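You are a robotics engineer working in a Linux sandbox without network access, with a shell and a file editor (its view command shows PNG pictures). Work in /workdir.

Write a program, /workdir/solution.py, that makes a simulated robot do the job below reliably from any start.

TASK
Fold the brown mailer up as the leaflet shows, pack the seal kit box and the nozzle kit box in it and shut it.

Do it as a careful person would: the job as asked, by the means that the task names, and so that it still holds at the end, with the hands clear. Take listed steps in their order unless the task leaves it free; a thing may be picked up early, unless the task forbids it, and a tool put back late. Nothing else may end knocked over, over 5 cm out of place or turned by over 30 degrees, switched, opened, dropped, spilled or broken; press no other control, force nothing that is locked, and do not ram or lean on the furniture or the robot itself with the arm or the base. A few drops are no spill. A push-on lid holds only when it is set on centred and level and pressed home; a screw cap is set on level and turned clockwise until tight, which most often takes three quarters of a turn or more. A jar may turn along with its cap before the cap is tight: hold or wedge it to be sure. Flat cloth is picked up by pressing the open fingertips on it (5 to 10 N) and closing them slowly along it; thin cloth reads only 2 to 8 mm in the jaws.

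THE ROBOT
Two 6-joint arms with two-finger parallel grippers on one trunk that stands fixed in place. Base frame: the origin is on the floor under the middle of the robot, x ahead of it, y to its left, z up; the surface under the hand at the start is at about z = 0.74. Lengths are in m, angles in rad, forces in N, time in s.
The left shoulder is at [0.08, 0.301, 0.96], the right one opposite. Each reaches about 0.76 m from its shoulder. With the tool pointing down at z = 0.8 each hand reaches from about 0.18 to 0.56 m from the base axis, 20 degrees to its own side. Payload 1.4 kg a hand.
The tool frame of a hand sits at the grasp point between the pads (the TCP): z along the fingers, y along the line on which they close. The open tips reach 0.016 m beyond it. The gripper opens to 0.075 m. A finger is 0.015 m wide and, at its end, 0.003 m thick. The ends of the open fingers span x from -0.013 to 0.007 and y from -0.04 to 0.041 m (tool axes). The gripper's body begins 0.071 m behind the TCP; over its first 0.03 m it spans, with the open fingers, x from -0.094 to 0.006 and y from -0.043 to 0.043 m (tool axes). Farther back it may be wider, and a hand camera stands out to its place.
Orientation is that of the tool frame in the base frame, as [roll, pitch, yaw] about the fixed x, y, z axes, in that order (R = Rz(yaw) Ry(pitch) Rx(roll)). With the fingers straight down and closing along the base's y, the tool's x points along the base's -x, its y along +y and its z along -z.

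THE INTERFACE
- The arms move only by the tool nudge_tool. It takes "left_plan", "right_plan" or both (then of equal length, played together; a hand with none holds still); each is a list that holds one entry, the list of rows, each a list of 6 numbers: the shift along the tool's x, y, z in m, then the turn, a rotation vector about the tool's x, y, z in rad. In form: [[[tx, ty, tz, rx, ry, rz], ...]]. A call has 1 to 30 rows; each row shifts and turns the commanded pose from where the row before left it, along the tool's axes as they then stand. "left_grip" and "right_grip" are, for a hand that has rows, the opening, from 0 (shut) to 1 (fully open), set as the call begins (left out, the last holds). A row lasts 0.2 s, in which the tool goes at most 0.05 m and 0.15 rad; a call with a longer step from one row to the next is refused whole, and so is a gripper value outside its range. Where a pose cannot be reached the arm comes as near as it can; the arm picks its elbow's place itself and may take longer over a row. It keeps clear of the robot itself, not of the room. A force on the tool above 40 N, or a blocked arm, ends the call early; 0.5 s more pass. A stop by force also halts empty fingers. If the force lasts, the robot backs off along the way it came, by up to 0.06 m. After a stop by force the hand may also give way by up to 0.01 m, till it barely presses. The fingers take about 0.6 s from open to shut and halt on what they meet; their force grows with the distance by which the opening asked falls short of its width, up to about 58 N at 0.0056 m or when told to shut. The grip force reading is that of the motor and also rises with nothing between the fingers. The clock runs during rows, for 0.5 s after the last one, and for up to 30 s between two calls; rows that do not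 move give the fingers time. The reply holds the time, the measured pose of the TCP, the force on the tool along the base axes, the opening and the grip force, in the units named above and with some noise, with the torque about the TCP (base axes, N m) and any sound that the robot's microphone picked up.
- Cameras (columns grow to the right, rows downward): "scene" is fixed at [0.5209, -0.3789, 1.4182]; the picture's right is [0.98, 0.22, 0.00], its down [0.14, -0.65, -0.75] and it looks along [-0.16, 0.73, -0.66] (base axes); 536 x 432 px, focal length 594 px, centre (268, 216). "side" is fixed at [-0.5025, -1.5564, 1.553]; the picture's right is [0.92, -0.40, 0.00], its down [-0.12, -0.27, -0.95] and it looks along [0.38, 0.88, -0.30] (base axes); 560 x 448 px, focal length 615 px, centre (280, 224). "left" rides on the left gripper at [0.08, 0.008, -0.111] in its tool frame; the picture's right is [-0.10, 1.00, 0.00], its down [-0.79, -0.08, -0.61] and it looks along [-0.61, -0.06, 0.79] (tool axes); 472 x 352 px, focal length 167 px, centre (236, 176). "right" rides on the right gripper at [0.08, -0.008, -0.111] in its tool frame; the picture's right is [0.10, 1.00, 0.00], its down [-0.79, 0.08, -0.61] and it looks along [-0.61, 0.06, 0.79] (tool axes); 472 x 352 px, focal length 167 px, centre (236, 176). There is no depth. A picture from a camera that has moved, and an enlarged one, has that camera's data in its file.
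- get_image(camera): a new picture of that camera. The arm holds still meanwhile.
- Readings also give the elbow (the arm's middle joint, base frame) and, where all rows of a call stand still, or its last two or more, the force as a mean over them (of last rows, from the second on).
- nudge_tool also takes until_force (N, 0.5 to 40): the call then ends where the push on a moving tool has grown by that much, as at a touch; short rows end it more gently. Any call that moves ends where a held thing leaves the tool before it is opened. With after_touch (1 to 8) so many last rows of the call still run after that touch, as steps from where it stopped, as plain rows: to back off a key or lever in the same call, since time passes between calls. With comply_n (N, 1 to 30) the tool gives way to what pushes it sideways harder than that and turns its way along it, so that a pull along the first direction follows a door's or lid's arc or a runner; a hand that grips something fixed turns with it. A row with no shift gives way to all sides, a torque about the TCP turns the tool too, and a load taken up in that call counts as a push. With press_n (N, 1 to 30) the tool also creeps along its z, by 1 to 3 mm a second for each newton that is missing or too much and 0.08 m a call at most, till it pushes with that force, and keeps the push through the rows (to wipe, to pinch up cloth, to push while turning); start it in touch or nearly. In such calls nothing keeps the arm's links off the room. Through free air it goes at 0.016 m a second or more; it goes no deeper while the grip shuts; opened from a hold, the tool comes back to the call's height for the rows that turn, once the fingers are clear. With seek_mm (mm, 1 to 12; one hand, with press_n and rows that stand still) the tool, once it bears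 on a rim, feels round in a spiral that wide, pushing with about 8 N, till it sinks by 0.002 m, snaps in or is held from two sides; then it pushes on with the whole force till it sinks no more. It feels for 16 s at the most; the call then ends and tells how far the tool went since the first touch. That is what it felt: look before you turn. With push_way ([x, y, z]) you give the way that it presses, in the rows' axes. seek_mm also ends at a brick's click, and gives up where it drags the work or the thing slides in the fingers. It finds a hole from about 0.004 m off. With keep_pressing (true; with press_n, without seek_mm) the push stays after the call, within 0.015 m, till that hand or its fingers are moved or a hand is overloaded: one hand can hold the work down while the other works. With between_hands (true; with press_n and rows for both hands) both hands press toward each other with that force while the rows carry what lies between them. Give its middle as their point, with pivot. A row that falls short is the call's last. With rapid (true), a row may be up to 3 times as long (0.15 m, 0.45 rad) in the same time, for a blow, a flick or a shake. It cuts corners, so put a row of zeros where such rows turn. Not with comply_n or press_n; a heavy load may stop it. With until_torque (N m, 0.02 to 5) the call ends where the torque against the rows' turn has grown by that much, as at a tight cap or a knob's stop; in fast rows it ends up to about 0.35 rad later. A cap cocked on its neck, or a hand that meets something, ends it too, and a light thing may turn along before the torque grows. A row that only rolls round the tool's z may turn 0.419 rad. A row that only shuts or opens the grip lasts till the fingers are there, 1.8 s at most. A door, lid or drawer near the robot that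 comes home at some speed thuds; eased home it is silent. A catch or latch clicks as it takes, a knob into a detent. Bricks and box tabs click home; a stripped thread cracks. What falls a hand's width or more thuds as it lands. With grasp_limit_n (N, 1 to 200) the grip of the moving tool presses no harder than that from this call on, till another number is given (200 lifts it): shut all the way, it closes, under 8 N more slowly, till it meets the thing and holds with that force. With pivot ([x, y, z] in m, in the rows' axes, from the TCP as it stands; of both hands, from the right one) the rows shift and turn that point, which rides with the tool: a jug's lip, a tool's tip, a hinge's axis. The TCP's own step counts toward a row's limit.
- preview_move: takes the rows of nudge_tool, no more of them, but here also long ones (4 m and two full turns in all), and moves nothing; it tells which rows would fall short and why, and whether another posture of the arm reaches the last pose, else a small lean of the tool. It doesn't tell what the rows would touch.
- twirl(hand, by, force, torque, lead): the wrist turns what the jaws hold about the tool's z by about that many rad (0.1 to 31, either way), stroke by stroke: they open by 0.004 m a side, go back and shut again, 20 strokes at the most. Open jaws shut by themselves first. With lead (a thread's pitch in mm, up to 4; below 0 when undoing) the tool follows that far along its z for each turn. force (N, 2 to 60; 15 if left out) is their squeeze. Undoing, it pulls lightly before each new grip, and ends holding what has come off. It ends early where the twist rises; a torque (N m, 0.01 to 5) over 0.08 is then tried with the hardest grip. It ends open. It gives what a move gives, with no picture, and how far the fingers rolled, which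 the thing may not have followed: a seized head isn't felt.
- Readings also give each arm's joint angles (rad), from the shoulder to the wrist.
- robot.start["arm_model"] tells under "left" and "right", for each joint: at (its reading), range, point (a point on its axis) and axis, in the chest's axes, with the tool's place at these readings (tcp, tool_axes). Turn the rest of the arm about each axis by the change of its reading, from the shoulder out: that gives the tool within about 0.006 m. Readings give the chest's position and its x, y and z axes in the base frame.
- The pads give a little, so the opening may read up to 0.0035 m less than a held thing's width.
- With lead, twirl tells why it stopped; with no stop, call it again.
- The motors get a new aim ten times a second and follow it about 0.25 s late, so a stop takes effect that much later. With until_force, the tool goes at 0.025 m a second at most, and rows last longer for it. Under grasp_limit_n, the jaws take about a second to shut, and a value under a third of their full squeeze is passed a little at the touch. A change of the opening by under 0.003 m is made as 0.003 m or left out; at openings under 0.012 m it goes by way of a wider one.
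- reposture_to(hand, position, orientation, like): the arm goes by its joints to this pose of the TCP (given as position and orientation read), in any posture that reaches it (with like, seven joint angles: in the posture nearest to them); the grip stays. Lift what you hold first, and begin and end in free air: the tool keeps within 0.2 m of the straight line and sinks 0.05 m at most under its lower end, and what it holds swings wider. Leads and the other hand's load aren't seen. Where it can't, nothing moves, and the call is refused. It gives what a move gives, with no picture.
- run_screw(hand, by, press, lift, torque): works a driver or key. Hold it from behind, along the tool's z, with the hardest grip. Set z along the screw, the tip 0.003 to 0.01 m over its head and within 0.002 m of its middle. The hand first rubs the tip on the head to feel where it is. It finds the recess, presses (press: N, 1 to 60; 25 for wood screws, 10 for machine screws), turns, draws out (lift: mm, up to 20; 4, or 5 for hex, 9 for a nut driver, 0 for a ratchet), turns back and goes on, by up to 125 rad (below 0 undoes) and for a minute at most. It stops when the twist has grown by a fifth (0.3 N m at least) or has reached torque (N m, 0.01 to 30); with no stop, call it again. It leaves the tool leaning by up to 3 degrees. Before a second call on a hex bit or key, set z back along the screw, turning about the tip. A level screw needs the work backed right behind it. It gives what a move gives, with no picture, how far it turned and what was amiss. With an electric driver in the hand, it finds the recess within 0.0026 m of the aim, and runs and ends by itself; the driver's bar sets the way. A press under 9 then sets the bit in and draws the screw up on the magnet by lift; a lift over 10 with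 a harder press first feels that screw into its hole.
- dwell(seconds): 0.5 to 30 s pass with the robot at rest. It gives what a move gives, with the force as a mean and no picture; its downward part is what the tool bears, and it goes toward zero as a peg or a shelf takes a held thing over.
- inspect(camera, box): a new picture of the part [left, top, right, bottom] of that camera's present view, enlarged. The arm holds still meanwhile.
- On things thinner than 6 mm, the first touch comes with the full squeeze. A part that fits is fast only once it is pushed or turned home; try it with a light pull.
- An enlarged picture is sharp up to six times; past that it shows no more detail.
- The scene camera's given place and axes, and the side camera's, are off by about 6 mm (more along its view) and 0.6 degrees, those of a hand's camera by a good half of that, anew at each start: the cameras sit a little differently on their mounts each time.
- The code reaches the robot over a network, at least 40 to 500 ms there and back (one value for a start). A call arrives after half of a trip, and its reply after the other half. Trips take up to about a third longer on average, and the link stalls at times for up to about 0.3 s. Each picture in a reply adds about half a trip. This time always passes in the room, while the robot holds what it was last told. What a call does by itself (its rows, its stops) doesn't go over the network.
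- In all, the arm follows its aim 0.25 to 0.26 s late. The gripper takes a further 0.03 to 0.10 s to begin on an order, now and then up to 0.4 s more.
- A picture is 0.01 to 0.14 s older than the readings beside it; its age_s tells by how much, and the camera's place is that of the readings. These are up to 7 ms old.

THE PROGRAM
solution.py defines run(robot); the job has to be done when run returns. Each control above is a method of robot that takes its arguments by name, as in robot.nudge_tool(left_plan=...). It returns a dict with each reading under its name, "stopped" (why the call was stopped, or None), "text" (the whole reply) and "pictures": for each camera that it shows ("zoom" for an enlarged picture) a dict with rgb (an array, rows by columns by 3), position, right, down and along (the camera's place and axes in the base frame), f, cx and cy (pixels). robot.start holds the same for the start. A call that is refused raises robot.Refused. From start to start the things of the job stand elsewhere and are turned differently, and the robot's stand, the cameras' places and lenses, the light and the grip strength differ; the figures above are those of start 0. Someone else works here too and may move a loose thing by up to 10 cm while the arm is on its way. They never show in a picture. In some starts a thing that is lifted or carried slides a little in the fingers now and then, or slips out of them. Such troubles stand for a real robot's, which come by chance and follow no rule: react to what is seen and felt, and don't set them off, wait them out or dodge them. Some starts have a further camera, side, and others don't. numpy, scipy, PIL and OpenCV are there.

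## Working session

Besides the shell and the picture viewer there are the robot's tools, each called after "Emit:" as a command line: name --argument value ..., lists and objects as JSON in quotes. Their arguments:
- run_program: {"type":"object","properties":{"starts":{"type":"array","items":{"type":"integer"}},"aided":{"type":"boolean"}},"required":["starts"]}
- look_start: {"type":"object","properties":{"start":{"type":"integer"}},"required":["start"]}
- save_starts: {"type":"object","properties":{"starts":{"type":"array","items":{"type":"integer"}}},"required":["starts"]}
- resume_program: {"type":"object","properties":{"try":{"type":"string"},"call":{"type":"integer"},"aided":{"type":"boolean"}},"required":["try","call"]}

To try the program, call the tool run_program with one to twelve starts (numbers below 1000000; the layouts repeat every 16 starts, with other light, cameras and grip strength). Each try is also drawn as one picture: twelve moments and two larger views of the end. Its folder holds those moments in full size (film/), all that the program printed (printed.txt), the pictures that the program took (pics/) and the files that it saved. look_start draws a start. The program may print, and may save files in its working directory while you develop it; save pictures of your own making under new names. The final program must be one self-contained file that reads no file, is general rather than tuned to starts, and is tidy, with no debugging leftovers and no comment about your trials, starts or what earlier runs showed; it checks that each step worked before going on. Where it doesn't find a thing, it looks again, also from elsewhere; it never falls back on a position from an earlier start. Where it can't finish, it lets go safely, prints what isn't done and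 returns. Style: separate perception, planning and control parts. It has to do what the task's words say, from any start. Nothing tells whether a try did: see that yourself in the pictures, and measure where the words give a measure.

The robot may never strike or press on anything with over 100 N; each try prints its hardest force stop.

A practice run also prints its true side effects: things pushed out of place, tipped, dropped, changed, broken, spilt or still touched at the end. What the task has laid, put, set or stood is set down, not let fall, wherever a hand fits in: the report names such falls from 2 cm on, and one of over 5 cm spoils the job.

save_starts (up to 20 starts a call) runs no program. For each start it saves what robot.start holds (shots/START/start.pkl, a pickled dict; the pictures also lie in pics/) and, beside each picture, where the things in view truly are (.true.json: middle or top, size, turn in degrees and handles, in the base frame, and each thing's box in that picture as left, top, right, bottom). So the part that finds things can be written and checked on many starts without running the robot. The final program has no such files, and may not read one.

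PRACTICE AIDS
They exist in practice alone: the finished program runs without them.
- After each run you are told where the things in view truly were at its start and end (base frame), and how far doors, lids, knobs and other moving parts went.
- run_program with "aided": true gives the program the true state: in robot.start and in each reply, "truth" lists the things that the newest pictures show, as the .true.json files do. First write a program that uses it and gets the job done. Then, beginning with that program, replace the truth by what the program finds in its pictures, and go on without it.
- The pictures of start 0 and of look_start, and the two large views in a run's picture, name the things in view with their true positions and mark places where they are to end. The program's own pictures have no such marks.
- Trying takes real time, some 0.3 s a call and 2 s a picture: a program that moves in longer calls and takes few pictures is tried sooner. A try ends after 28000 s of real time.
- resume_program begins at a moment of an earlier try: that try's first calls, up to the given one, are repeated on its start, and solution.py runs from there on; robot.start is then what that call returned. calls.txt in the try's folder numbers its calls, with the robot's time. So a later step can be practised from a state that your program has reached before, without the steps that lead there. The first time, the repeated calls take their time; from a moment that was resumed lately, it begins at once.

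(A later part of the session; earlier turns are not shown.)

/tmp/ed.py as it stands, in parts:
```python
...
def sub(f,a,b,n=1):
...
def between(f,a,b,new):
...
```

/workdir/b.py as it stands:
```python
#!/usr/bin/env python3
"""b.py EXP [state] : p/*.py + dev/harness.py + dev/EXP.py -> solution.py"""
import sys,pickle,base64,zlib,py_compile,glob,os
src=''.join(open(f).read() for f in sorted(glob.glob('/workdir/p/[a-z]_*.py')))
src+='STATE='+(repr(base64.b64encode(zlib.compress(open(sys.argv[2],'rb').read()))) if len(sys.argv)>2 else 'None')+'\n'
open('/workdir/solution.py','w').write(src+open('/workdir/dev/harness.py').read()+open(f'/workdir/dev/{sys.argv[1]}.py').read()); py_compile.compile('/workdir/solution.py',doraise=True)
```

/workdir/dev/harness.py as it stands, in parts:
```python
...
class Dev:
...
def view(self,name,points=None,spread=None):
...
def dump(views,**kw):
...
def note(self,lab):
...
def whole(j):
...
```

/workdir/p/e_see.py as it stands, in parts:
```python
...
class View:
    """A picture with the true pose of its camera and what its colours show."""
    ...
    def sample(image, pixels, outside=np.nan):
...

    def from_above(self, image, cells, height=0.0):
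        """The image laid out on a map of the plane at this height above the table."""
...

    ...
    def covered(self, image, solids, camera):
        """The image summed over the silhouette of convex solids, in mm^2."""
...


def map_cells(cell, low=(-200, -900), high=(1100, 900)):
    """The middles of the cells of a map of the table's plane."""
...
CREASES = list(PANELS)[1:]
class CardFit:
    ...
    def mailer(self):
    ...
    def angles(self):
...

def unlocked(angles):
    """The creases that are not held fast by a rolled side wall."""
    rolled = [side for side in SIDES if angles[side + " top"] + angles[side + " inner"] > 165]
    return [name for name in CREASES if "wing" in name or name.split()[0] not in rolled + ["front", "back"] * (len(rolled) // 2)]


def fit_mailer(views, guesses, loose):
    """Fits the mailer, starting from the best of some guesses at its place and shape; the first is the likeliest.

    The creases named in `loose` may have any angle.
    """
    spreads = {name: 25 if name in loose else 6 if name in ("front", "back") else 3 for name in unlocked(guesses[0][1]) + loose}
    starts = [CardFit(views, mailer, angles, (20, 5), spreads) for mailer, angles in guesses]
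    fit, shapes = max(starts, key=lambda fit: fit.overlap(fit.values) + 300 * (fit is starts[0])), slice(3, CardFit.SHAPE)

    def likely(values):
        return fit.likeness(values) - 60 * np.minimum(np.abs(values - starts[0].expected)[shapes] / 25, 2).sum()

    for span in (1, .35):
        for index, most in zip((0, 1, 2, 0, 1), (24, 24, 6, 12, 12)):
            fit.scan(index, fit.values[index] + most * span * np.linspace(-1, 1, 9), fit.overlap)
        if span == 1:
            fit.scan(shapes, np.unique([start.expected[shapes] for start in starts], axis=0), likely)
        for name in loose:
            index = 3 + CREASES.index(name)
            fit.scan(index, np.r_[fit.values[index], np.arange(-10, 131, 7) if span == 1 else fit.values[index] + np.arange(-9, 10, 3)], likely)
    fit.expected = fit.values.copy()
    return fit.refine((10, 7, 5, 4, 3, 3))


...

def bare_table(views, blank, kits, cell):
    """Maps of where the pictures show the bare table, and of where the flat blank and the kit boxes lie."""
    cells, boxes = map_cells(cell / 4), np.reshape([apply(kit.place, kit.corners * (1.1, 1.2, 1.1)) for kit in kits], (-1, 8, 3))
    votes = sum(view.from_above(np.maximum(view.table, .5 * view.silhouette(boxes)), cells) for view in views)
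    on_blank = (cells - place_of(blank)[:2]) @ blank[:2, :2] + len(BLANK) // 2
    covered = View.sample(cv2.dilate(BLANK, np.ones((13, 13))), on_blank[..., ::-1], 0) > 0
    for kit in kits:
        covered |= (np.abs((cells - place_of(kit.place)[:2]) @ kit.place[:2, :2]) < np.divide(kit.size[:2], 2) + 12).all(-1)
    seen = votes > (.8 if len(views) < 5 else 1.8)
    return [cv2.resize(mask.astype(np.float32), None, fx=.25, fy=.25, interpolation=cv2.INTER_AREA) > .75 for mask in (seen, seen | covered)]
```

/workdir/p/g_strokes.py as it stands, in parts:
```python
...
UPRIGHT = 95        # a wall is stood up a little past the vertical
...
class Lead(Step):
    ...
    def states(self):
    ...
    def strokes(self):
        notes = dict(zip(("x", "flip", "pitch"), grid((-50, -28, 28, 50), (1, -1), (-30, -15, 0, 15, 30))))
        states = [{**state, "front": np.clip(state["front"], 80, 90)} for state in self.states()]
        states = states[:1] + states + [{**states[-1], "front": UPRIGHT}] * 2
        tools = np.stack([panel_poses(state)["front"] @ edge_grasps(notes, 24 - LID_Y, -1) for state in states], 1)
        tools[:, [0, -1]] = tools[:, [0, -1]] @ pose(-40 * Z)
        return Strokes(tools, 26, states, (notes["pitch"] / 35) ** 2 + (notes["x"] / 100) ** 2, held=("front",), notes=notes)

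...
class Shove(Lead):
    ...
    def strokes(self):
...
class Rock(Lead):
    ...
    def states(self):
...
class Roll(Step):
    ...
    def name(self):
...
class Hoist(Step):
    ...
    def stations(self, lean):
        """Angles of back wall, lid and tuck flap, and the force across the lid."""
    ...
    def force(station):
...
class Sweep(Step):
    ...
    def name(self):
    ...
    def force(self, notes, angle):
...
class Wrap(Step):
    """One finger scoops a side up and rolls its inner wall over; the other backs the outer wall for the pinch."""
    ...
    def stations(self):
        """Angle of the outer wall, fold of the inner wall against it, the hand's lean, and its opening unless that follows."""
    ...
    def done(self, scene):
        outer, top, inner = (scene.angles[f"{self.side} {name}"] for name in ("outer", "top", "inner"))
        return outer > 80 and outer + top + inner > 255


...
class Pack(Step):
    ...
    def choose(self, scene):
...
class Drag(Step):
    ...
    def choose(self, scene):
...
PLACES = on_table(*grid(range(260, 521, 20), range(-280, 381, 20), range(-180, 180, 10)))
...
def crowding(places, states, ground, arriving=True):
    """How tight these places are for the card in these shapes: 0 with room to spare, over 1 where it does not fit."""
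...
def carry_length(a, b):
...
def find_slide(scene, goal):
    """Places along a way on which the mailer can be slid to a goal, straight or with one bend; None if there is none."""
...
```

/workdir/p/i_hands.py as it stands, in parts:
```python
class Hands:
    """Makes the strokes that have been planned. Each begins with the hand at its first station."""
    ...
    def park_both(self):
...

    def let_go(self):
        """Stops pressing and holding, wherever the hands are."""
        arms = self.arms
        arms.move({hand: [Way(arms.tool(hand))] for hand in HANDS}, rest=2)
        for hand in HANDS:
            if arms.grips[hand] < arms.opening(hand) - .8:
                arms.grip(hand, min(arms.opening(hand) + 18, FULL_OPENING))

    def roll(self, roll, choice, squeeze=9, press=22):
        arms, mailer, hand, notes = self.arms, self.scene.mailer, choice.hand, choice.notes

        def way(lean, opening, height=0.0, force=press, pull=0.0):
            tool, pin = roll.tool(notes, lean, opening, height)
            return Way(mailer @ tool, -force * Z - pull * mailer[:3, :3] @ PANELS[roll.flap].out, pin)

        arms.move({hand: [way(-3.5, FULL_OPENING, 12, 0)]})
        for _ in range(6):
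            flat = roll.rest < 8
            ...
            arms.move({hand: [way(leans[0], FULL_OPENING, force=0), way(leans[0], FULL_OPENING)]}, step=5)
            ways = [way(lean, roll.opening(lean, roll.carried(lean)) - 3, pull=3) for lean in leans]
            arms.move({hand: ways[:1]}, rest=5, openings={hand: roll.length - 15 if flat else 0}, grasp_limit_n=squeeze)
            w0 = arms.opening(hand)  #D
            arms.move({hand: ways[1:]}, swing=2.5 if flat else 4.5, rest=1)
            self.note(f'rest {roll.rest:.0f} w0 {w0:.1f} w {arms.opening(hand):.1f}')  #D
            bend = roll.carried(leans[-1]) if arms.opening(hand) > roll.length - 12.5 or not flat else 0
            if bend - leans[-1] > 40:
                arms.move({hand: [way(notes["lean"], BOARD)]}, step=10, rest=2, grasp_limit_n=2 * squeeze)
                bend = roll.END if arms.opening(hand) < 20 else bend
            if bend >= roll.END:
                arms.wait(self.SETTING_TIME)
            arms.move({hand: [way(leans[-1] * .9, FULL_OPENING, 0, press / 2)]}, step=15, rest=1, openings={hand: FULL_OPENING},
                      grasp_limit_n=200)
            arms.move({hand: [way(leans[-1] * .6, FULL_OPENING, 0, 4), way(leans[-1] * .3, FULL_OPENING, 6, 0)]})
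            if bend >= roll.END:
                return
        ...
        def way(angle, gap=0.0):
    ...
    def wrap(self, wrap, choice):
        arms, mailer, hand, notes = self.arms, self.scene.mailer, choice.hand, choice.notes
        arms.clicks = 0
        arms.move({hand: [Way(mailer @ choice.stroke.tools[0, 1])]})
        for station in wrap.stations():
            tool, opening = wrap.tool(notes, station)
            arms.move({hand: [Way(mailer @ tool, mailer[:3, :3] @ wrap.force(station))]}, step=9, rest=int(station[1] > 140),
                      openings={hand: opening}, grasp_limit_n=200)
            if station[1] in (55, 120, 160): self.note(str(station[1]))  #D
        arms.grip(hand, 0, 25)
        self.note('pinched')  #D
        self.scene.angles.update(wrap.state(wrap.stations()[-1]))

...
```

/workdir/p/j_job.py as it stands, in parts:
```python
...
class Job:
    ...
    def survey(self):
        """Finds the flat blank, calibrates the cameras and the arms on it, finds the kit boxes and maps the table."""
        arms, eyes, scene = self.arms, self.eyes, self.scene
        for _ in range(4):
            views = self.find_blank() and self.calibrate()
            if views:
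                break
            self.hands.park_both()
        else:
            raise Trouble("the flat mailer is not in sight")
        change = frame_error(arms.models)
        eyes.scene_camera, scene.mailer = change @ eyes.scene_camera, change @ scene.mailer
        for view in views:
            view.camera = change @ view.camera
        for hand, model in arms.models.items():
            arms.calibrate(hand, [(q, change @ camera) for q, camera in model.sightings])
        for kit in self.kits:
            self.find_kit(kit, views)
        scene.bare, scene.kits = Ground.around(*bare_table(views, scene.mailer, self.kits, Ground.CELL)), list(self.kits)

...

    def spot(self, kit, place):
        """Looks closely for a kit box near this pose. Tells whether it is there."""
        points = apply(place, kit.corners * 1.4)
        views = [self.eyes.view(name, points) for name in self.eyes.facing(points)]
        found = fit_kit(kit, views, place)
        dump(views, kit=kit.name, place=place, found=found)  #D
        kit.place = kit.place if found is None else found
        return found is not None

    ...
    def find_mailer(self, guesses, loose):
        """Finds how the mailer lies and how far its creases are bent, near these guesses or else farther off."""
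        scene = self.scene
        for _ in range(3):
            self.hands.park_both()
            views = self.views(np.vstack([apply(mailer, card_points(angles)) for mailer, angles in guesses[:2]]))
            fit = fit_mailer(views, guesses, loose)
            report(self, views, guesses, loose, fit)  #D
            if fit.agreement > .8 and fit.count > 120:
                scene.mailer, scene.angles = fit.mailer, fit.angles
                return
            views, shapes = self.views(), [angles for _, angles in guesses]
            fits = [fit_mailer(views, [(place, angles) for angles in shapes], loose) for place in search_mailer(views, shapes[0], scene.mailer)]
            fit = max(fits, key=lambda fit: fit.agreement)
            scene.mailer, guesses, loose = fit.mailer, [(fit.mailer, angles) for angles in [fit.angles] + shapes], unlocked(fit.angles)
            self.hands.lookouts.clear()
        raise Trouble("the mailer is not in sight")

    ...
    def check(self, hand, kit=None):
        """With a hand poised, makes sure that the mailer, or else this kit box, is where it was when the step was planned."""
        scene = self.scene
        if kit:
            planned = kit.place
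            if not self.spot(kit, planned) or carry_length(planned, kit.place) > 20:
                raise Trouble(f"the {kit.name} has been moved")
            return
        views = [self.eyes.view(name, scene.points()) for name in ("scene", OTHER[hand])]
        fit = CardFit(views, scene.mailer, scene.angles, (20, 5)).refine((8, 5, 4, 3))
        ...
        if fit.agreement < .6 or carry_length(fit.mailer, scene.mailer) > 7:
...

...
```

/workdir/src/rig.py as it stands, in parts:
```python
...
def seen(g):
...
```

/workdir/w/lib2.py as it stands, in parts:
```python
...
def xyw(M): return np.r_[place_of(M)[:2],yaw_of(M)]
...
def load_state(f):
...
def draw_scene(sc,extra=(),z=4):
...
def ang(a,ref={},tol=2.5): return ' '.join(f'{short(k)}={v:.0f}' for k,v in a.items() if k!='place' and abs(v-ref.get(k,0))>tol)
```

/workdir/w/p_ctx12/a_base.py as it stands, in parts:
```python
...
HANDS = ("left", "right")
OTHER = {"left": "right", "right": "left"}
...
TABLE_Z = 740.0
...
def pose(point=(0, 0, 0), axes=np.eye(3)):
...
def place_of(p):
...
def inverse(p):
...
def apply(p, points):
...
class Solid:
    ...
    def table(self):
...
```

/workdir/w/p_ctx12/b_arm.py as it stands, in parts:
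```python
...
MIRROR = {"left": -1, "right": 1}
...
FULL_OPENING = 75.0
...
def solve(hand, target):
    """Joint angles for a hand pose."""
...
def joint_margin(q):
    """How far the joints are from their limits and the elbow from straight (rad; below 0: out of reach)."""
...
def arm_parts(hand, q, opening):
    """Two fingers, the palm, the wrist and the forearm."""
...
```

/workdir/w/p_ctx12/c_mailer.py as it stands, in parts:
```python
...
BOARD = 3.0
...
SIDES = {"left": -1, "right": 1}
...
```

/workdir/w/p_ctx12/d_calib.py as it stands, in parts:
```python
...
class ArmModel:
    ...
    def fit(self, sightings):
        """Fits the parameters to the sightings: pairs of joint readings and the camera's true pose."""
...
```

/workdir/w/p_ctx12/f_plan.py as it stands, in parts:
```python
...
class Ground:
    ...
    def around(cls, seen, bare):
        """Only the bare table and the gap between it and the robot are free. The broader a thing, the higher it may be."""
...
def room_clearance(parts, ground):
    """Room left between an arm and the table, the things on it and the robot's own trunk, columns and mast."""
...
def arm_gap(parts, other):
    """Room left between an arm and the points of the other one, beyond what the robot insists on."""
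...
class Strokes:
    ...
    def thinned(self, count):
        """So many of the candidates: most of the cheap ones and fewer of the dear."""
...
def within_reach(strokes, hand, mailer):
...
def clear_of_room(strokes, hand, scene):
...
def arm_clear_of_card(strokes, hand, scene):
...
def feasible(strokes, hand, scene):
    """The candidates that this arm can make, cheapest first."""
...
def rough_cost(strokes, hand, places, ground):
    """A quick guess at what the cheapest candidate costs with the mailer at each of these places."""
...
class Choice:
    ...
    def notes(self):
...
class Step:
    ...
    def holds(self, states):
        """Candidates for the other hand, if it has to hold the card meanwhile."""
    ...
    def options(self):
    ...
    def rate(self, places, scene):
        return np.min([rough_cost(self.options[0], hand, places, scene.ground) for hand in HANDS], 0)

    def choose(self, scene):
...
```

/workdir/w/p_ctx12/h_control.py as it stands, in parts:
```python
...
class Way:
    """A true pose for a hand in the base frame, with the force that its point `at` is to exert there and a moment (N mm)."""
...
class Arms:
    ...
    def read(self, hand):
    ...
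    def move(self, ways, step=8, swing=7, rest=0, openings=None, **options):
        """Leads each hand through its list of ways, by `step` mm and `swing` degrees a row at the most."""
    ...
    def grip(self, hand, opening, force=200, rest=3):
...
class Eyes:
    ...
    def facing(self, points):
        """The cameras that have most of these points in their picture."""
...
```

```bash
cd /workdir; python3 - <<'EOF'
exec(open('/workdir/w/ed.py').read())
f='p/i_hands.py'
between(f,'    def let_go(self):','    def roll(self','''    def let_go(self):
        """Stops pressing and holding, and draws each hand that is near the card back and up."""
        arms = self.arms
        arms.move({hand: [Way(arms.tool(hand))] for hand in HANDS}, rest=2)
        for hand in HANDS:
            if arms.grips[hand] < arms.opening(hand) - .8:
                arms.grip(hand, min(arms.opening(hand) + 18, FULL_OPENING))
        for hand in sorted(HANDS, key=lambda hand: -arms.tool(hand)[2, 3]):
            tools = arms.tool(hand) @ pose(np.outer(range(0, 71, 10), -Z))
            tools = np.concatenate([tools, pose(np.outer(np.arange(0, TABLE_Z + 140 - tools[-1, 2, 3], 10), Z)) @ tools[-1]])
            q = solve(hand, tools)
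            gaps = np.minimum(arm_gap(arm_parts(hand, q, FULL_OPENING), arms.points(OTHER[hand])), 1000 * (joint_margin(q) - .04))
            count = np.argmin(np.r_[gaps >= min(gaps[0], 10) - 3, False])
            if np.linalg.norm(self.scene.points() - place_of(tools[0]), axis=1).min() < 80:
                arms.move({hand: [Way(tool) for tool in tools[:count]]}, step=11)

''')
sub(f,'arms.move({hand: [way(notes["lean"], BOARD)]}, step=10','arms.move({hand: [way(notes["lean"], BOARD, force=.7 * press)]}, step=10')
between(f,'''        for station in wrap.stations():''','''        arms.grip(hand, 0, 25)''','''        for station in wrap.stations():
            tool, opening = wrap.tool(notes, station)
            arms.move({hand: [Way(mailer @ pose(lead) @ tool, mailer[:3, :3] @ wrap.force(station))]}, step=9, rest=int(station[1] > 100),
                      openings={hand: opening}, grasp_limit_n=200)
            if station[1] > 0:
                lead = np.clip(lead + (0, .4, .6) * place_of(tool - inverse(mailer) @ arms.tool(hand)), -25, 25)
            if station[1] in (55, 120, 160): self.note(f'{station[1]} lead {lead[1:]}')  #D
''')
sub(f,'        arms.clicks = 0\n','        arms.clicks, lead = 0, np.zeros(3)\n')
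f='p/g_strokes.py'
sub(f,'''        states = states[:1] + states + [{**states[-1], "front": UPRIGHT}] * 2''','''        states = [self.angles] * 2 + states + [{**states[-1], "front": UPRIGHT}] * 2''')
sub(f,'''        return outer > 80 and outer + top + inner > 255''','''        return outer > 80 and outer + top + inner > 255''')
f='p/e_see.py'
between(f,'def unlocked(angles):','def fit_mailer(','''def locked(angles):
    """The creases that rolled side walls hold square."""
    sums = {side: sum(angles[f"{side} {name}"] for name in ("outer", "top", "inner")) for side in SIDES}
    rolled = [side for side in SIDES if angles[side + " outer"] > 80 and sums[side] > 255]
    return [name for name in CREASES if "wing" not in name and name.split()[0] in rolled + ["front", "back"] * (len(rolled) // 2)]


''')
sub(f,'''    spreads = {name: 25 if name in loose else 6 if name in ("front", "back") else 3 for name in unlocked(guesses[0][1]) + loose}''',
'''    loose, fast = [name for name in loose if "top" not in name], locked(guesses[0][1])
    spreads = {name: 25 if name in loose else 0 if name in fast else 6 if name in ("front", "back") else 3 for name in CREASES}''')
sub(f,'''def bare_table(''','''def kit_gone(kit, views):
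    """Whether a picture shows the bare table where the box should be."""
    solids = apply(kit.place, kit.corners * .8)[None]
    return any(view.covered(view.table.astype(np.float32), solids, view.camera) > 500 for view in views)


def bare_table(''')
f='p/j_job.py'
sub(f,'scene.mailer, scene.angles = fit.mailer, fit.angles\n','scene.mailer, scene.angles = fit.mailer, fit.angles | dict.fromkeys(locked(fit.angles), 90.0)\n')
sub(f,'''            scene.mailer, guesses, loose = fit.mailer, [(fit.mailer, angles) for angles in [fit.angles] + shapes], unlocked(fit.angles)''',
'''            scene.mailer, guesses = fit.mailer, [(fit.mailer, angles) for angles in [fit.angles] + shapes]
            loose = loose if attempt == 0 else [name for name in CREASES if name in loose or name not in locked(fit.angles)]''')
sub(f,'''        for _ in range(3):
            self.hands.park_both()
            views = self.views(np''','''        for attempt in range(4):
            self.hands.park_both()
            views = self.views(np''')
sub(f,'''    def spot(self, kit, place):
        """Looks closely for a kit box near this pose. Tells whether it is there."""
        points = apply(place, kit.corners * 1.4)
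        views = [self.eyes.view(name, points) for name in self.eyes.facing(points)]
        found''','''    def close_views(self, kit, place):
        points = apply(place, kit.corners * 1.4)
        return [self.eyes.view(name, points) for name in self.eyes.facing(points)]

    def spot(self, kit, place, views=None):
        """Looks closely for a kit box near this pose. Tells whether it is there."""
        views = views or self.close_views(kit, place)
        found''')
sub(f,'''            planned = kit.place
            if not self.spot(kit, planned) or carry_length(planned, kit.place) > 20:''','''            planned, views = kit.place, self.close_views(kit, kit.place)
            if carry_length(planned, kit.place) > 20 if self.spot(kit, planned, views) else kit_gone(kit, views):''')
sub(f,'''            if carry_length(planned, kit.place) > 20 if self.spot(kit, planned, views) else kit_gone(kit, views):''','''            seen = self.spot(kit, planned, views)
            if carry_length(planned, kit.place) > 20 or not seen and kit_gone(kit, views):''')
EOF
cat > w/t_f.py <<'EOF'
exec(open('/workdir/w/lib2.py').read())
sc=load_state(sys.argv[1]); sc=sc[0] if isinstance(sc,tuple) else sc
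print(xyw(sc.mailer),ang(sc.angles))
for snap in (0,1):
    if snap: sc.angles|=dict.fromkeys(locked(sc.angles),90.)
    w=Wrap('right',angles=sc.angles); s,h=w.options; print(len(s),len(h),[len(feasible(s,hd,sc)) for hd in HANDS],[len(feasible(h,hd,sc)) for hd in HANDS],w.choose(sc) and w.choose(sc).cost)
EOF
grep -n "def load_state" -A4 w/lib2.py; python3 w/t_f.py runs/071_start16/14.st; grep "places\|MOVE" runs/071_start16/log.txt | cut -c1-150
```

```text
24:def load_state(f):
25-    d=pickle.load(open(f,'rb')); K=kit_boxes()
26-    for k,(p,_) in zip(K,d['kits']): k.place=p
27-    return Scene(d['mailer'],d['angles'],Ground(*d['ground']),[k for k,(_,o) in zip(K,d['kits']) if o]),K,d
28-def draw_scene(sc,extra=(),z=4):
[378.49 183.02 -89.62] front=88 back=90 lfe=80 lbe=90 lo=90 lt=105 li=75 rfe=92 rbe=86 ro=18
14 20 [0, 0] [19, 1] None
14 19 [0, 0] [18, 1] None
   places 43 43 tried 1 rough 0.14 best 0.14 raising the front flap
MOVE [399.1 284.5 -24.1] [399.1 284.5 -24.1]
   places 608 373 tried 16 rough 1.44 best 5.38 raising the back wall
MOVE [399.1 290.4 -22.1] [340. 180. -50.]
   places 1452 36 tried 36 rough 8.3 best inf rolling in the right side wall
   places 1470 478 tried 21 rough 4.24 best 8.26 folding the right front ear
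MOVE [320.3 163.4 -47.9] [360. 200. -70.]
   places 1125 30 tried 30 rough 6.88 best inf rolling in the right side wall
   places 1172 541 tried 16 rough 2.73 best 5.67 folding the left front ear
MOVE [354.5 198.2 -69.1] [340. 240. -80.]
   places 2394 49 tried 49 rough 5.59 best inf rolling in the right side wall
   places 2394 324 tried 7 rough 3.28 best 4.53 standing the back wall upright
MOVE [333.5 235.9 -79.4] [380. 180. -90.]
   places 3900 332 tried 59 rough 3.35 best inf rolling in the right side wall
   places 3900 332 tried 59 rough 3.29 best inf rolling in the right side wall
```

```bash
cd /workdir; cat > w/t_f.py <<'EOF'
exec(open('/workdir/w/lib2.py').read())
sc=load_state(sys.argv[1])[0]
sc.angles|=dict.fromkeys(locked(sc.angles),90.)
w=Wrap('right',angles=sc.angles); s,h=w.options
print([(int(y),int(p),round(c,1)) for y,f,p,c in zip(s.notes['y'],s.notes['flip'],s.notes['pitch'],s.cost)],set(s.notes['flip']))
places=PLACES; tight=crowding(places,s.states[1::2],sc.ground); ok=np.flatnonzero(tight<1); r=w.rate(places[ok],sc); o=np.argsort(r)[:np.isfinite(r).sum()]
print(len(ok),len(o))
for i in o[::25]:
    t=replace(sc,mailer=places[ok[i]]); a=within_reach(s,'right',t.mailer); b=clear_of_room(a,'right',t) if a else a; c=arm_clear_of_card(b,'right',t) if b else b; ch=w.choose(t)
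    print(xyw(t.mailer),round(r[i],1),len(a),len(b),len(c),len(feasible(h,'left',t)),ch and round(ch.cost,1), find_slide(sc,t.mailer) is not None)
cv2.imwrite('w/a.png',draw_scene(sc,z=3))
EOF
python3 w/t_f.py runs/071_start16/14.st; sed -n '/^def rough_cost/,/^class Choice/p' p/f_plan.py
```

```text
[(-24, -15, 2.2), (-21, -20, 3.0), (-18, -20, 1.4), (-15, -20, 2.6), (-12, -25, 1.8), (-9, -25, 1.5), (-6, -30, 2.4), (-6, -25, 2.5), (-3, -30, 2.6), (0, -30, 2.1), (3, -30, 2.3), (6, -35, 3.3), (9, -35, 2.5), (12, -35, 2.2)] {1.0}
3897 332
[ 520.  380. -100.] 1.4 0 0 0 9 None True
[ 500.  140. -130.] 1.4 0 0 0 9 None True
[ 480.  220. -120.] 1.4 0 0 0 9 None True
[ 500.  360. -120.] 1.4 0 0 0 8 None True
[280. 240. -50.] 1.4 14 0 0 0 None True
[ 480.  300. -130.] 1.5 0 0 0 8 None True
[300. 140. -50.] 1.5 14 0 0 2 None True
[ 520.  320. -100.] 1.6 0 0 0 14 None True
[340. 240. -50.] 1.9 10 0 0 6 None True
[280. 220. -40.] 2.2 8 0 0 0 None True
[340. 360. -80.] 2.2 0 0 0 14 None True
[ 460.  240. -110.] 2.4 0 0 0 14 None True
[320. 340. -80.] 2.5 0 0 0 16 None True
[300. 260. -40.] 3.0 3 3 3 0 None True
def rough_cost(strokes, hand, places, ground):
    """A quick guess at what the cheapest candidate costs with the mailer at each of these places."""
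    strokes, costs = strokes.thinned(70), []
    stations = np.unique(np.linspace(0, len(strokes.states) - 1, 5).round().astype(int))
    marks = vec((-94, -43, -87), (-94, 43, -87), (102, 0, -120), (-44, 0, -211), (-75, 0, -260))
    for some in np.array_split(places, len(places) // 200 + 1):
        tools = some[:, None, None] @ strokes.tools[:, stations]
        margin, points = joint_margin(solve(hand, tools)).min(-1), apply(tools, marks)
        room = np.minimum(ground.clearance(points), above_trunk(points)).min(-1)
        cost = strokes.cost + 1.5 * (1 - np.minimum(margin / .3, 1)) ** 2
        costs.append(np.where((margin > .1) & (room > 5), cost, np.inf).min(1, initial=np.inf))
    return np.concatenate(costs)


def swept_points(strokes, hand, mailer, until=None):
    """Points on the arm through the stations of the first candidate."""
    parts = arm_parts(hand, solve(hand, mailer @ strokes.tools[0, :until]), strokes.openings[0, :until])
    return arm_points(parts)


def clear_of_arm(strokes, hand, mailer, other_arm):
    parts = arm_parts(hand, solve(hand, mailer @ strokes.tools[:, 0]), strokes.openings[:, 0])
    return strokes.keep(arm_gap(parts, other_arm), 0, 20, 1.5)


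@dataclass
class Choice:
```

```bash
cd /workdir; cat > w/t_f2.py <<'EOF'
exec(open('/workdir/w/lib2.py').read())
sc=load_state(sys.argv[1])[0]
sc.angles|=dict.fromkeys(locked(sc.angles),90.)
w=Wrap('right',angles=sc.angles); s,h=w.options
places=PLACES; tight=crowding(places,s.states[1::2],sc.ground); ok=np.flatnonzero(tight<1)
r=rough_cost(s,'right',places[ok],sc.ground); r2=rough_cost(h,'left',places[ok],sc.ground)
print(np.isfinite(r).sum(),np.isfinite(r+r2).sum())
for i in np.flatnonzero(np.isfinite(r+r2))[::2]:
    t=replace(sc,mailer=places[ok[i]]); a=within_reach(s,'right',t.mailer)
    parts=arm_parts('right',solve('right',t.mailer@a.tools),a.openings); rc=room_clearance(parts,t.ground); k=rc.min(1).argmax()
    ch=w.choose(t)
    print(xyw(t.mailer).astype(int),round(r[i],1),len(a),'room',round(rc[k].min()),rc[k].argmin(),[round(room_clearance([p],t.ground)[k].min()) for p in parts] if 0 else '',ch and round(ch.cost,1),end=' | ')
im=draw_scene(sc,z=4); cv2.imwrite('w/a.png',im)
EOF
python3 w/t_f2.py runs/071_start16/14.st; sed -n '/^def above_trunk/,/^class Router/p' p/f_plan.py; sed -n '/^class Ground/,/^class Scene/p' p/f_plan.py
```

```text
82 82
[280 160 -50] 1.4 14 room -106 0  None | [280 200 -50] 1.4 14 room -79 0  None | [280 220 -40] 2.2 8 room -60 0  None | [280 240 -50] 1.4 14 room -7 0  None | [280 260 -59] 1.8 13 room -39 0  None | [280 260 -40] 2.3 7 room 16 1  None | [280 280 -50] 2.3 8 room 12 1  None | [280 300 -59] 2.9 3 room 1 9  None | [280 300 -40] 3.0 3 room 12 1  None | [300 160 -50] 1.5 14 room -106 0  None | [300 200 -59] 2.2 14 room -117 0  None | [300 220 -70] 2.2 14 room -96 0  None | [300 220 -50] 1.4 14 room -57 0  None | [300 240 -70] 2.1 14 room -70 0  None | [300 240 -50] 1.6 13 room -15 0  None | [300 260 -70] 1.9 10 room -43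 0  None | [300 260 -50] 1.8 10 room 4 1  None | [300 280 -70] 2.6 6 room -20 0  None | [300 280 -50] 2.4 7 room 16 1  None | [320 180 -59] 1.4 14 room -116 1  None | [320 200 -59] 1.4 14 room -90 0  None | [320 220 -50] 2.2 13 room -89 0  None | [320 240 -59] 1.6 13 room -43 0  None | [320 260 -70] 2.5 9 room -62 0  None | [320 260 -50] 2.3 9 room 10 0  None | [320 280 -59] 2.7 4 room -22 0  None | [340 160 -59] 1.4 14 room -124 0  None | [340 200 -59] 1.4 14 room -85 0  None | [340 220 -50] 2.2 12 room -103 0  None | [340 240 -50] 1.9 10 room -60 0  None | [340 260 -50] 2.4 7 room 10 0  None | [340 280 -50] 3.9 2 room 12 1  None | [360 200 -59] 2.4 14 room -102 0  None | [360 240 -80] 2.4 7 room -94 0  None | [360 260 -59] 2.6 5 room -35 0  None | [380 180 -70] 2.4 14 room -136 0  None | [380 220 -80] 2.2 10 room -114 0  None | [380 240 -59] 2.4 7 room -55 0  None | [400 160 -70] 1.4 14 room -133 0  None | [ 400  200 -100] 2.8 7 room -33 1  None | [400 240 -70] 2.8 3 room -82 0  None | def above_trunk(points):
    return np.maximum(points[..., 0] - TRUNK_FRONT, points[..., 2] - TRUNK_TOP).min(-1) - 20


def room_clearance(parts, ground):
    """Room left between an arm and the table, the things on it and the robot's own trunk, columns and mast."""
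    fingers, palm, wrist, forearm = parts_points(parts[:2]), *(parts_points([part]) for part in parts[2:])
    every, hand = np.concatenate([fingers, palm, wrist, forearm], -2), np.concatenate([fingers, palm], -2)
    return np.min([above_trunk(every),
                   np.hypot(hand[..., 0] - SHOULDER["left"][0], np.abs(hand[..., 1]) - SHOULDER["left"][1]).min(-1) - 95,
                   np.hypot(every[..., 0], every[..., 1]).min(-1) - 70,
                   every[..., fingers.shape[-2]:, 2].min(-1) - TABLE_Z - 4, ground.clearance(every)], 0)


def arm_gap(parts, other):
    """Room left between an arm and the points of the other one, beyond what the robot insists on."""
    hand, arm = other
    return np.min([parts_distance(parts[:2], hand) - 12, parts_distance(parts[2:3], hand) - 22, parts_distance(parts[3:], hand) - 32,
                   parts_distance(parts[:3], arm) - 32, parts_distance(parts[3:], arm) - 50], 0)


class Router:
class Ground:
    """A map of the table's plane: where the table is, and how high whatever stands round the work place may be."""
    CELL = 10
    CELLS = map_cells(CELL)

    def __init__(self, heights, table):
        self.heights, self.table = heights, table
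        self.tops = np.full(heights.shape, -1000.0)
        for cells, drop in ((1, 0), (2, 15), (3, 40)):
            spread = cv2.dilate(heights, cv2.getStructuringElement(cv2.MORPH_ELLIPSE, (2 * cells + 1,) * 2))
            self.tops = np.maximum(self.tops, np.where(spread > 0, TABLE_Z + spread - drop, -1000))

    @classmethod
    def within(cls, points, margin=0.0):
        """The cells within the hull of these points."""
        sides = ConvexHull(points[:, :2]).equations
        return (cls.CELLS @ sides[:, :2].T + sides[:, 2] <= margin).all(-1)

    @classmethod
    def around(cls, seen, bare):
        """Only the bare table and the gap between it and the robot are free. The broader a thing, the higher it may be."""
        regions, _ = ndimage.label(bare)
        bare = regions == np.bincount(regions[bare]).argmax()
        table = cls.within(cls.CELLS[bare & seen], -cls.CELL)
        gap = cls.within(np.vstack([cls.CELLS[bare], block((-200, -560), (TRUNK_FRONT + 60, 560))])) & ~table
        gap &= ndimage.binary_propagation(cls.CELLS[..., 0] < TRUNK_FRONT, mask=gap & ~bare) | bare
        depth = ndimage.distance_transform_edt(~(bare | gap)) * cls.CELL
        return cls(np.where(depth > 0, np.clip(3.5 * (depth - cls.CELL), 30, 290), 0), table | bare & seen)

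    @lru_cache(8)
    def with_blocks(self, blocks):
        """The map with these things on it, each given by its corners."""
        heights = self.heights
        for corners in map(np.array, blocks):
            heights = np.maximum(heights, self.within(corners) * (corners[:, 2].max() - TABLE_Z))
        return Ground(heights, self.table)

    @cached_property
    def room(self):
        """How far each cell is from the nearest thing."""
        return (ndimage.distance_transform_edt(self.heights == 0) - ndimage.distance_transform_edt(self.heights > 0) - .5) * self.CELL

    @cached_property
    def support(self):
        """How far each cell is within the table's edge."""
        return (ndimage.distance_transform_edt(self.table) - ndimage.distance_transform_edt(~self.table)) * self.CELL

    def at(self, values, points):
        cells = np.rint((points[..., :2] - self.CELLS[0, 0]) / self.CELL).astype(int)
        return values.ravel()[np.ravel_multi_index((cells[..., 0], cells[..., 1]), values.shape, "clip")]

    def clearance(self, points):
        return (points[..., 2] - self.at(self.tops, points)).min(-1)


def blocks(*things):
    """Things, each given by points on it, as a key for the map that has them on it."""
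    return tuple(tuple(map(tuple, points[ConvexHull(points).vertices].round())) for points in things)


@dataclass
class Scene:
```

View /workdir/w/a.png

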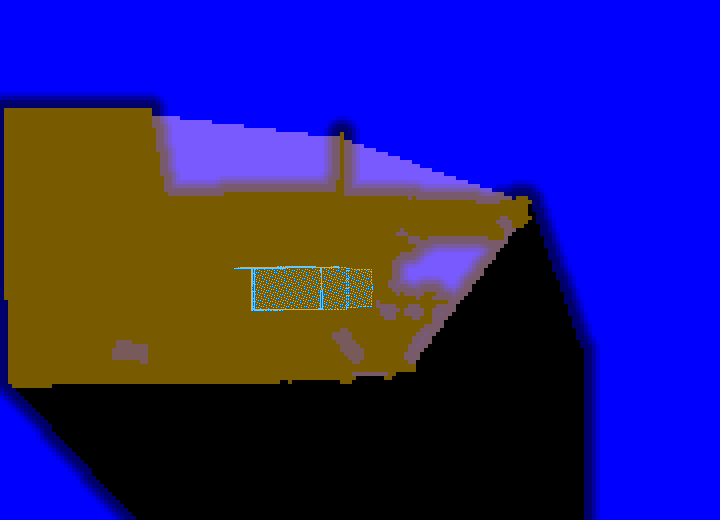

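```bash
cd /workdir; python3 - <<'EOF'
exec(open('/workdir/w/ed.py').read())
f='p/e_see.py'
sub(f,'''    """Maps of where the pictures show the bare table, and of where the flat blank and the kit boxes lie."""''','''    """Maps of where the pictures show the bare table, of that with the blank and the boxes, and of how high things may be."""''')
sub(f,'''    return [cv2.resize(mask.astype(np.float32), None, fx=.25, fy=.25, interpolation=cv2.INTER_AREA) > .75 for mask in (seen, seen | covered)]
''','''    seen, bare = (cv2.resize(mask.astype(np.float32), None, fx=.25, fy=.25, interpolation=cv2.INTER_AREA) > .75 for mask in (seen, seen | covered))
    return seen, bare, ceilings(views, seen, cell)


def ceilings(views, seen, cell):
    """For each cell, the lowest height at which a line of sight passes over it and ends on the bare table."""
    cells, heights = map_cells(cell), np.full(seen.shape, 290.0)
    for view in views:
        eye, table = place_of(view.camera) - TABLE_Z * Z, cv2.erode(view.table.astype(np.uint8), np.ones((3, 3)))
        for height in np.arange(25, min(eye[2] - 20, 250), 15):
            ends = eye[:2] + (cells - eye[:2]) * eye[2] / (eye[2] - height)
            free = (View.sample(seen, (ends - cells[0, 0])[..., ::-1] / cell, 0) > .9) & (view.from_above(table, cells, height) > .9)
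            heights[free] = np.minimum(heights[free], height + 10)
    return heights
''')
f='p/f_plan.py'
sub(f,'def around(cls, seen, bare):','def around(cls, seen, bare, ceilings):')
sub(f,'np.clip(3.5 * (depth - cls.CELL), 30, 290)','np.clip(3.5 * (depth - cls.CELL), 30, ceilings)')
sub(f,'''        return np.min([rough_cost(self.options[0], hand, places, scene.ground) for hand in HANDS], 0)
''','''        """A quick guess at the step's cost with the mailer at each of these places."""
        (strokes, holds), costs = self.options, []
        for hand in HANDS:
            cost = rough_cost(strokes, hand, places, scene.ground)
            if holds:
                crossing = MIRROR[hand] * (places[:, 1, :3] @ place_of(strokes.tools).reshape(-1, 3).mean(0))
                cost += np.maximum(crossing - 30, 0) / 20
                alive = np.isfinite(cost)
                cost[alive] += rough_cost(holds.thinned(25), OTHER[hand], places[alive], scene.ground).clip(max=3)
            costs.append(cost)
        return np.min(costs, 0)
''')
sub('p/j_job.py','''        scene.bare, scene.kits = Ground''','''        dump(views, blank=scene.mailer, kits=[kit.place for kit in self.kits])  #D
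        scene.bare, scene.kits = Ground''')
EOF
cat > dev/t1.py <<'EOF'
def main(j):
    j.scene.angles|=dict.fromkeys(locked(j.scene.angles),90.)
    Dev.watch=("shutting",); Job.ATTEMPTS=1; whole(j)
EOF
grep "saved 2[0-9]" runs/071_start21/log.txt; ./b.py t1 runs/071_start21/22.st; cat sh.py; ls start0/pics runs/071_start21/pics | head -n 14 | tr '\n' ' '
```

```text
   saved 20 call 595
   saved 21 call 638
   saved 22 call 663
#!/usr/bin/env python3
import sys,glob,cv2,numpy as np
d=sorted(glob.glob('/workdir/runs/*'))[-1]; print(d)
try: print(open(d+'/log.txt').read()[-9000:])
except Exception as e: print(e)
f=sorted(glob.glob(d+'/s[0-9]*.png')); n=int(sys.argv[1]) if len(sys.argv)>1 else 4
if len(sys.argv)>2: f=eval('f['+sys.argv[2]+']')
if f:
    ims=[cv2.imread(x) for x in f]; ims+=[ims[0]*0]*(-len(ims)%n)
    im=np.vstack([np.hstack(ims[i:i+n]) for i in range(0,len(ims),n)]); k=min(1,1500/max(im.shape[:2]))
    cv2.imwrite('/workdir/w/a.png',cv2.resize((255*(im/255.)**.8).astype('u1'),None,fx=k,fy=k,interpolation=cv2.INTER_AREA))
runs/071_start21/pics: 000_left.json 000_left.png 000_right.json 000_right.png 000_scene.json 000_scene.png 000_side.json 000_side.png 001_scene.json 001_scene.png 002_left.json 002_left.png 003_right.json 
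```

Emit:
resume_program --try "runs/071_start21" --call 663 --aided true

```text
start 21: the program ran to its end; ended at 1485 s after 47 calls; force stops 1, the hardest at 40 N; side effects: none; picture: runs/072_start21/film.png
truly, at the start (base frame, m): brown mailer middle [0.436, -0.169, 0.741], turned -129.0 degrees; seal kit box middle [0.695, -0.013, 0.75], turned 29.0 degrees; brown mailer inside top [0.439, -0.171, 0.743], turned -129.0 degrees; nozzle kit box middle [0.397, -0.498, 0.75], turned -132.0 degrees; port cap middle [0.168, -0.5, 0.751], turned -135.0 degrees; port cap middle [0.124, -0.544, 0.751], turned -135.0 degrees; inlet valve middle [0.253, -0.511, 0.753], turned -135.0 degrees; port cap middle [0.212, -0.456, 0.751], turned -135.0 degrees; port cap middle [0.08, -0.588, 0.751], turned -135.0 degrees; inlet valve middle [0.295, -0.554, 0.753], turned -110.0 degrees; port cap middle [0.036, -0.631, 0.751], turned -135.0 degrees; inlet valve middle [0.338, -0.596, 0.753], turned -85.0 degrees; outlet valve middle [0.09, -0.759, 0.753], turned -110.0 degrees; outlet valve middle [0.133, -0.801, 0.753], turned -85.0 degrees; brown mailer right inner wall middle [0.318, -0.316, 0.741], turned to -0.0 degrees (shut 90.0, open 0.0); leaflet middle [0.411, -0.804, 0.873], turned -135.0 degrees
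truly, at the end (base frame, m): brown mailer middle [0.45, -0.078, 0.741], turned -111.0 degrees; seal kit box middle [0.446, -0.076, 0.753], turned 70.0 degrees; brown mailer inside top [0.453, -0.08, 0.743], turned -111.0 degrees; nozzle kit box middle [0.447, -0.078, 0.773], turned -111.0 degrees; port cap middle [0.212, -0.456, 0.751], turned -135.0 degrees; port cap middle [0.168, -0.5, 0.751], turned -135.0 degrees; inlet valve middle [0.253, -0.511, 0.753], turned -135.0 degrees; port cap middle [0.124, -0.544, 0.751], turned -135.0 degrees; inlet valve middle [0.295, -0.554, 0.753], turned -110.0 degrees; port cap middle [0.08, -0.588, 0.751], turned -135.0 degrees; inlet valve middle [0.338, -0.596, 0.753], turned -85.0 degrees; port cap middle [0.036, -0.631, 0.751], turned -135.0 degrees; brown mailer left front ear middle [0.452, 0.012, 0.772], turned to 89.4 degrees (shut 90.0, open 0.0); brown mailer left wall top middle [0.479, 0.001, 0.804], turned to 91.3 degrees (shut 90.0, open 0.0); brown mailer left outer wall middle [0.481, 0.004, 0.773], turned to 89.6 degrees (shut 90.0, open 0.0); brown mailer left inner wall middle [0.478, -0.002, 0.774], turned to 88.0 degrees (shut 90.0, open 0.0)
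truly, parts that move: brown mailer right inner wall turns from 90 (shut) to 0 (open) degrees: -0 at the start, -0 to 108.6 on the way, 93 at the end; brown mailer right lid wing turns from 90 (shut) to 0 (open) degrees: 0 at the start, -1.7 to 161.6 on the way, 93.9 at the end; brown mailer right back ear turns from 90 (shut) to 0 (open) degrees: 0 at the start, -26.8 to 160.9 on the way, 89.5 at the end; brown mailer right wall top turns from 90 (shut) to 0 (open) degrees: -0 at the start, -0 to 99 on the way, 86.4 at the end; brown mailer right outer wall turns from 90 (shut) to 0 (open) degrees: -0 at the start, -0 to 90.5 on the way, 89.6 at the end; brown mailer front wall turns from 90 (shut) to 0 (open) degrees: 0 at the start, 0 to 147.8 on the way, 89.2 at the end; brown mailer left front ear turns from 90 (shut) to 0 (open) degrees: -0 at the start, -27.2 to 159.6 on the way, 89.4 at the end; brown mailer right front ear turns from 90 (shut) to 0 (open) degrees: -0 at the start, -27.2 to 161.1 on the way, 89.4 at the end
```

```bash
cd /workdir; ./sh.py 5 | sed -E 's/ (l|r)(t|i|fe|be)=[0-9]+//g' | tr -s ' ' | cut -c1-150
```

```text
/workdir/runs/072_start21
 places 3621 2493 tried 1 rough 0.33 best 0.42 shutting the lid
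MOVE [ 461.2 -78.5 -110.1] [ 461.2 -78.5 -110.1]
STEP shutting the lid right 0.4 x=0.0 flip=-1.0 pitch=10.0
 [670] [ 2. -6.] R err[ 1.2 -0.4 5.2] w42.6 dM=[ 0.1 -1.1 0.4] front=90
 [672] [ 6 18] R err[-0.5 4.9 10.1] w55.2 dM=[ 0.2 -1.2 0.3] front=90 lid=6 tuck=3
 [674] [ 7 36] R err[ 0.6 2.2 10. ] w55.4 dM=[-0. -1. 0.3] front=91 lid=4 tuck=37
 [676] [ 8 55] R err[ 0.9 -0.4 4.2] w55.4 dM=[ 0. -1. 0.3] front=91 lid=9 tuck=53
 [678] [11 72] R err[2.1 0.6 4. ] w55.4 dM=[ 0.1 -0.9 0.4] front=91 lid=12 tuck=68
 [680] [14 88] R err[ 1.7 -1.8 1.7] w55.4 dM=[ 0. -1.1 0.2] front=91 lid=15 tuck=84
 [682] [ 17 103] R err[ 2.1 -2.5 1.8] w55.4 dM=[ 0. -1. 0.3] front=91 lid=18 tuck=97
 [684] [ 20 114] R err[ 2.2 -3.5 1. ] w45.6 dM=[-0. -1.2 0.2] front=91 lid=21 tuck=108
 [686] [ 25 122] R err[ 1.1 -5.1 3.8] w40.3 dM=[-0.1 -1.3 0.4] front=91 lid=24 tuck=114
 [688] [ 35 122] R err[ 1.2 -6.5 2.4] w40.5 dM=[-0. -1.2 0.4] front=91 lid=35 tuck=114
 [690] [ 45 122] R err[ 2.2 -7.5 -1. ] w40.1 dM=[ 0.1 -1.8 0.3] front=91 lid=48 tuck=114 rw=94
 [692] [ 55 122] R err[ 2.6 -7.9 -4.7] w40.3 dM=[ 0.2 -1.9 0.2] front=91 lid=59 tuck=113 rw=94
 ! 693 stopped in row 2 (right hand): the held thing left the tool; the commanded pose is now the measured one
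 [695] [ 63 122] R err[ 1.8 -9. -9.1] w39.9 dM=[ 0.1 -1.4 0.3] front=91 lid=68 tuck=111 rw=94
 [697] [ 64 102] R err[ 2.8 -10.1 -11.7] w56.1 dM=[ 0.8 -3.2 0.3] front=90 lid=69 tuck=105 rw=94
 [699] [ 66 101] R err[ 5.2 -12.2 -12.7] w75.0 dM=[ 1.5 -7.2 0.2] front=90 lid=71 tuck=104 rw=94
 [701] [78 96] R err[ 5.4 -11.1 -11.2] w75.0 dM=[ 1.6 -7.7 -0.2] front=90 lid=80 tuck=98 rw=94
 [703] [92 88] R err[ 5.5 -8.6 -8.3] w75.0 dM=[ 1.6 -7.5 -0.1] front=89 lid=92 tuck=88 rw=94
 look36 [710] t=972 ag=0.94/679 dM=[ 1.5 -6.6 -0.4] front=90 lid=131 tuck=91 ERR [-0. 0.6 -0.2] 
 saved 23 call 710
FINISHED
took 972.19
```

View /workdir/w/a.png

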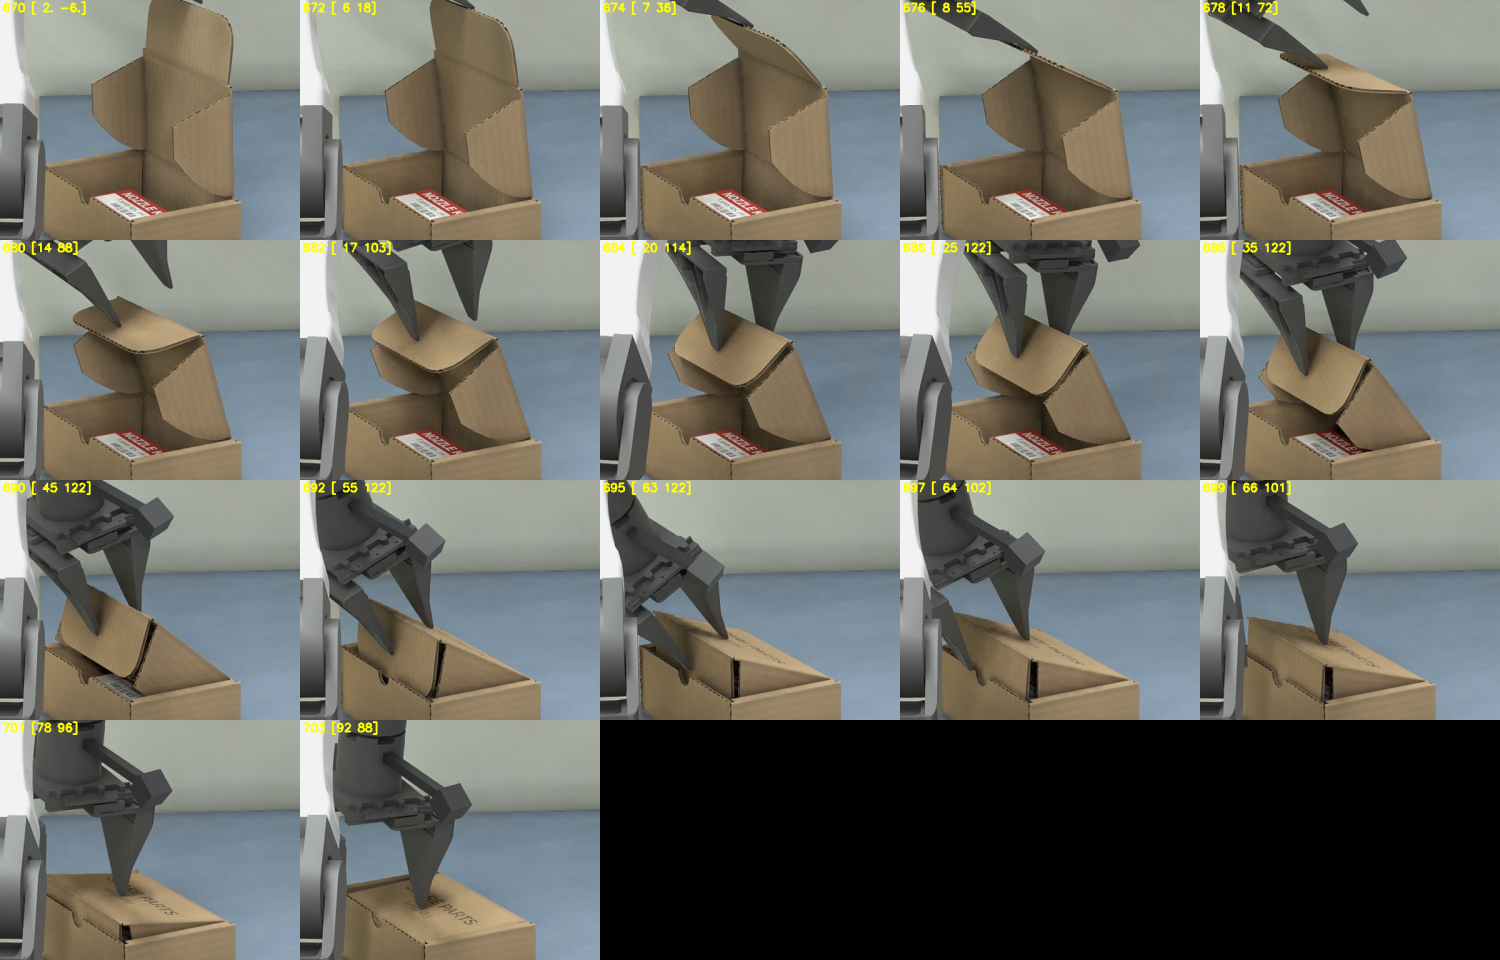

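```bash
cd /workdir; cat > dev/t1.py <<'EOF'
def main(j):
    j.scene.angles|=dict.fromkeys(locked(j.scene.angles),90.)
    n=Hands.note
    def note(self,lab):
        Dev.watch=("shutting",) if lab.startswith(('[ 55','[ 64','[78','[92')) else (); n(self,lab)
    Hands.note=note
    Job.ATTEMPTS=1; whole(j)
EOF
./b.py t1 runs/071_start21/22.st
```

```text
(no output)
```

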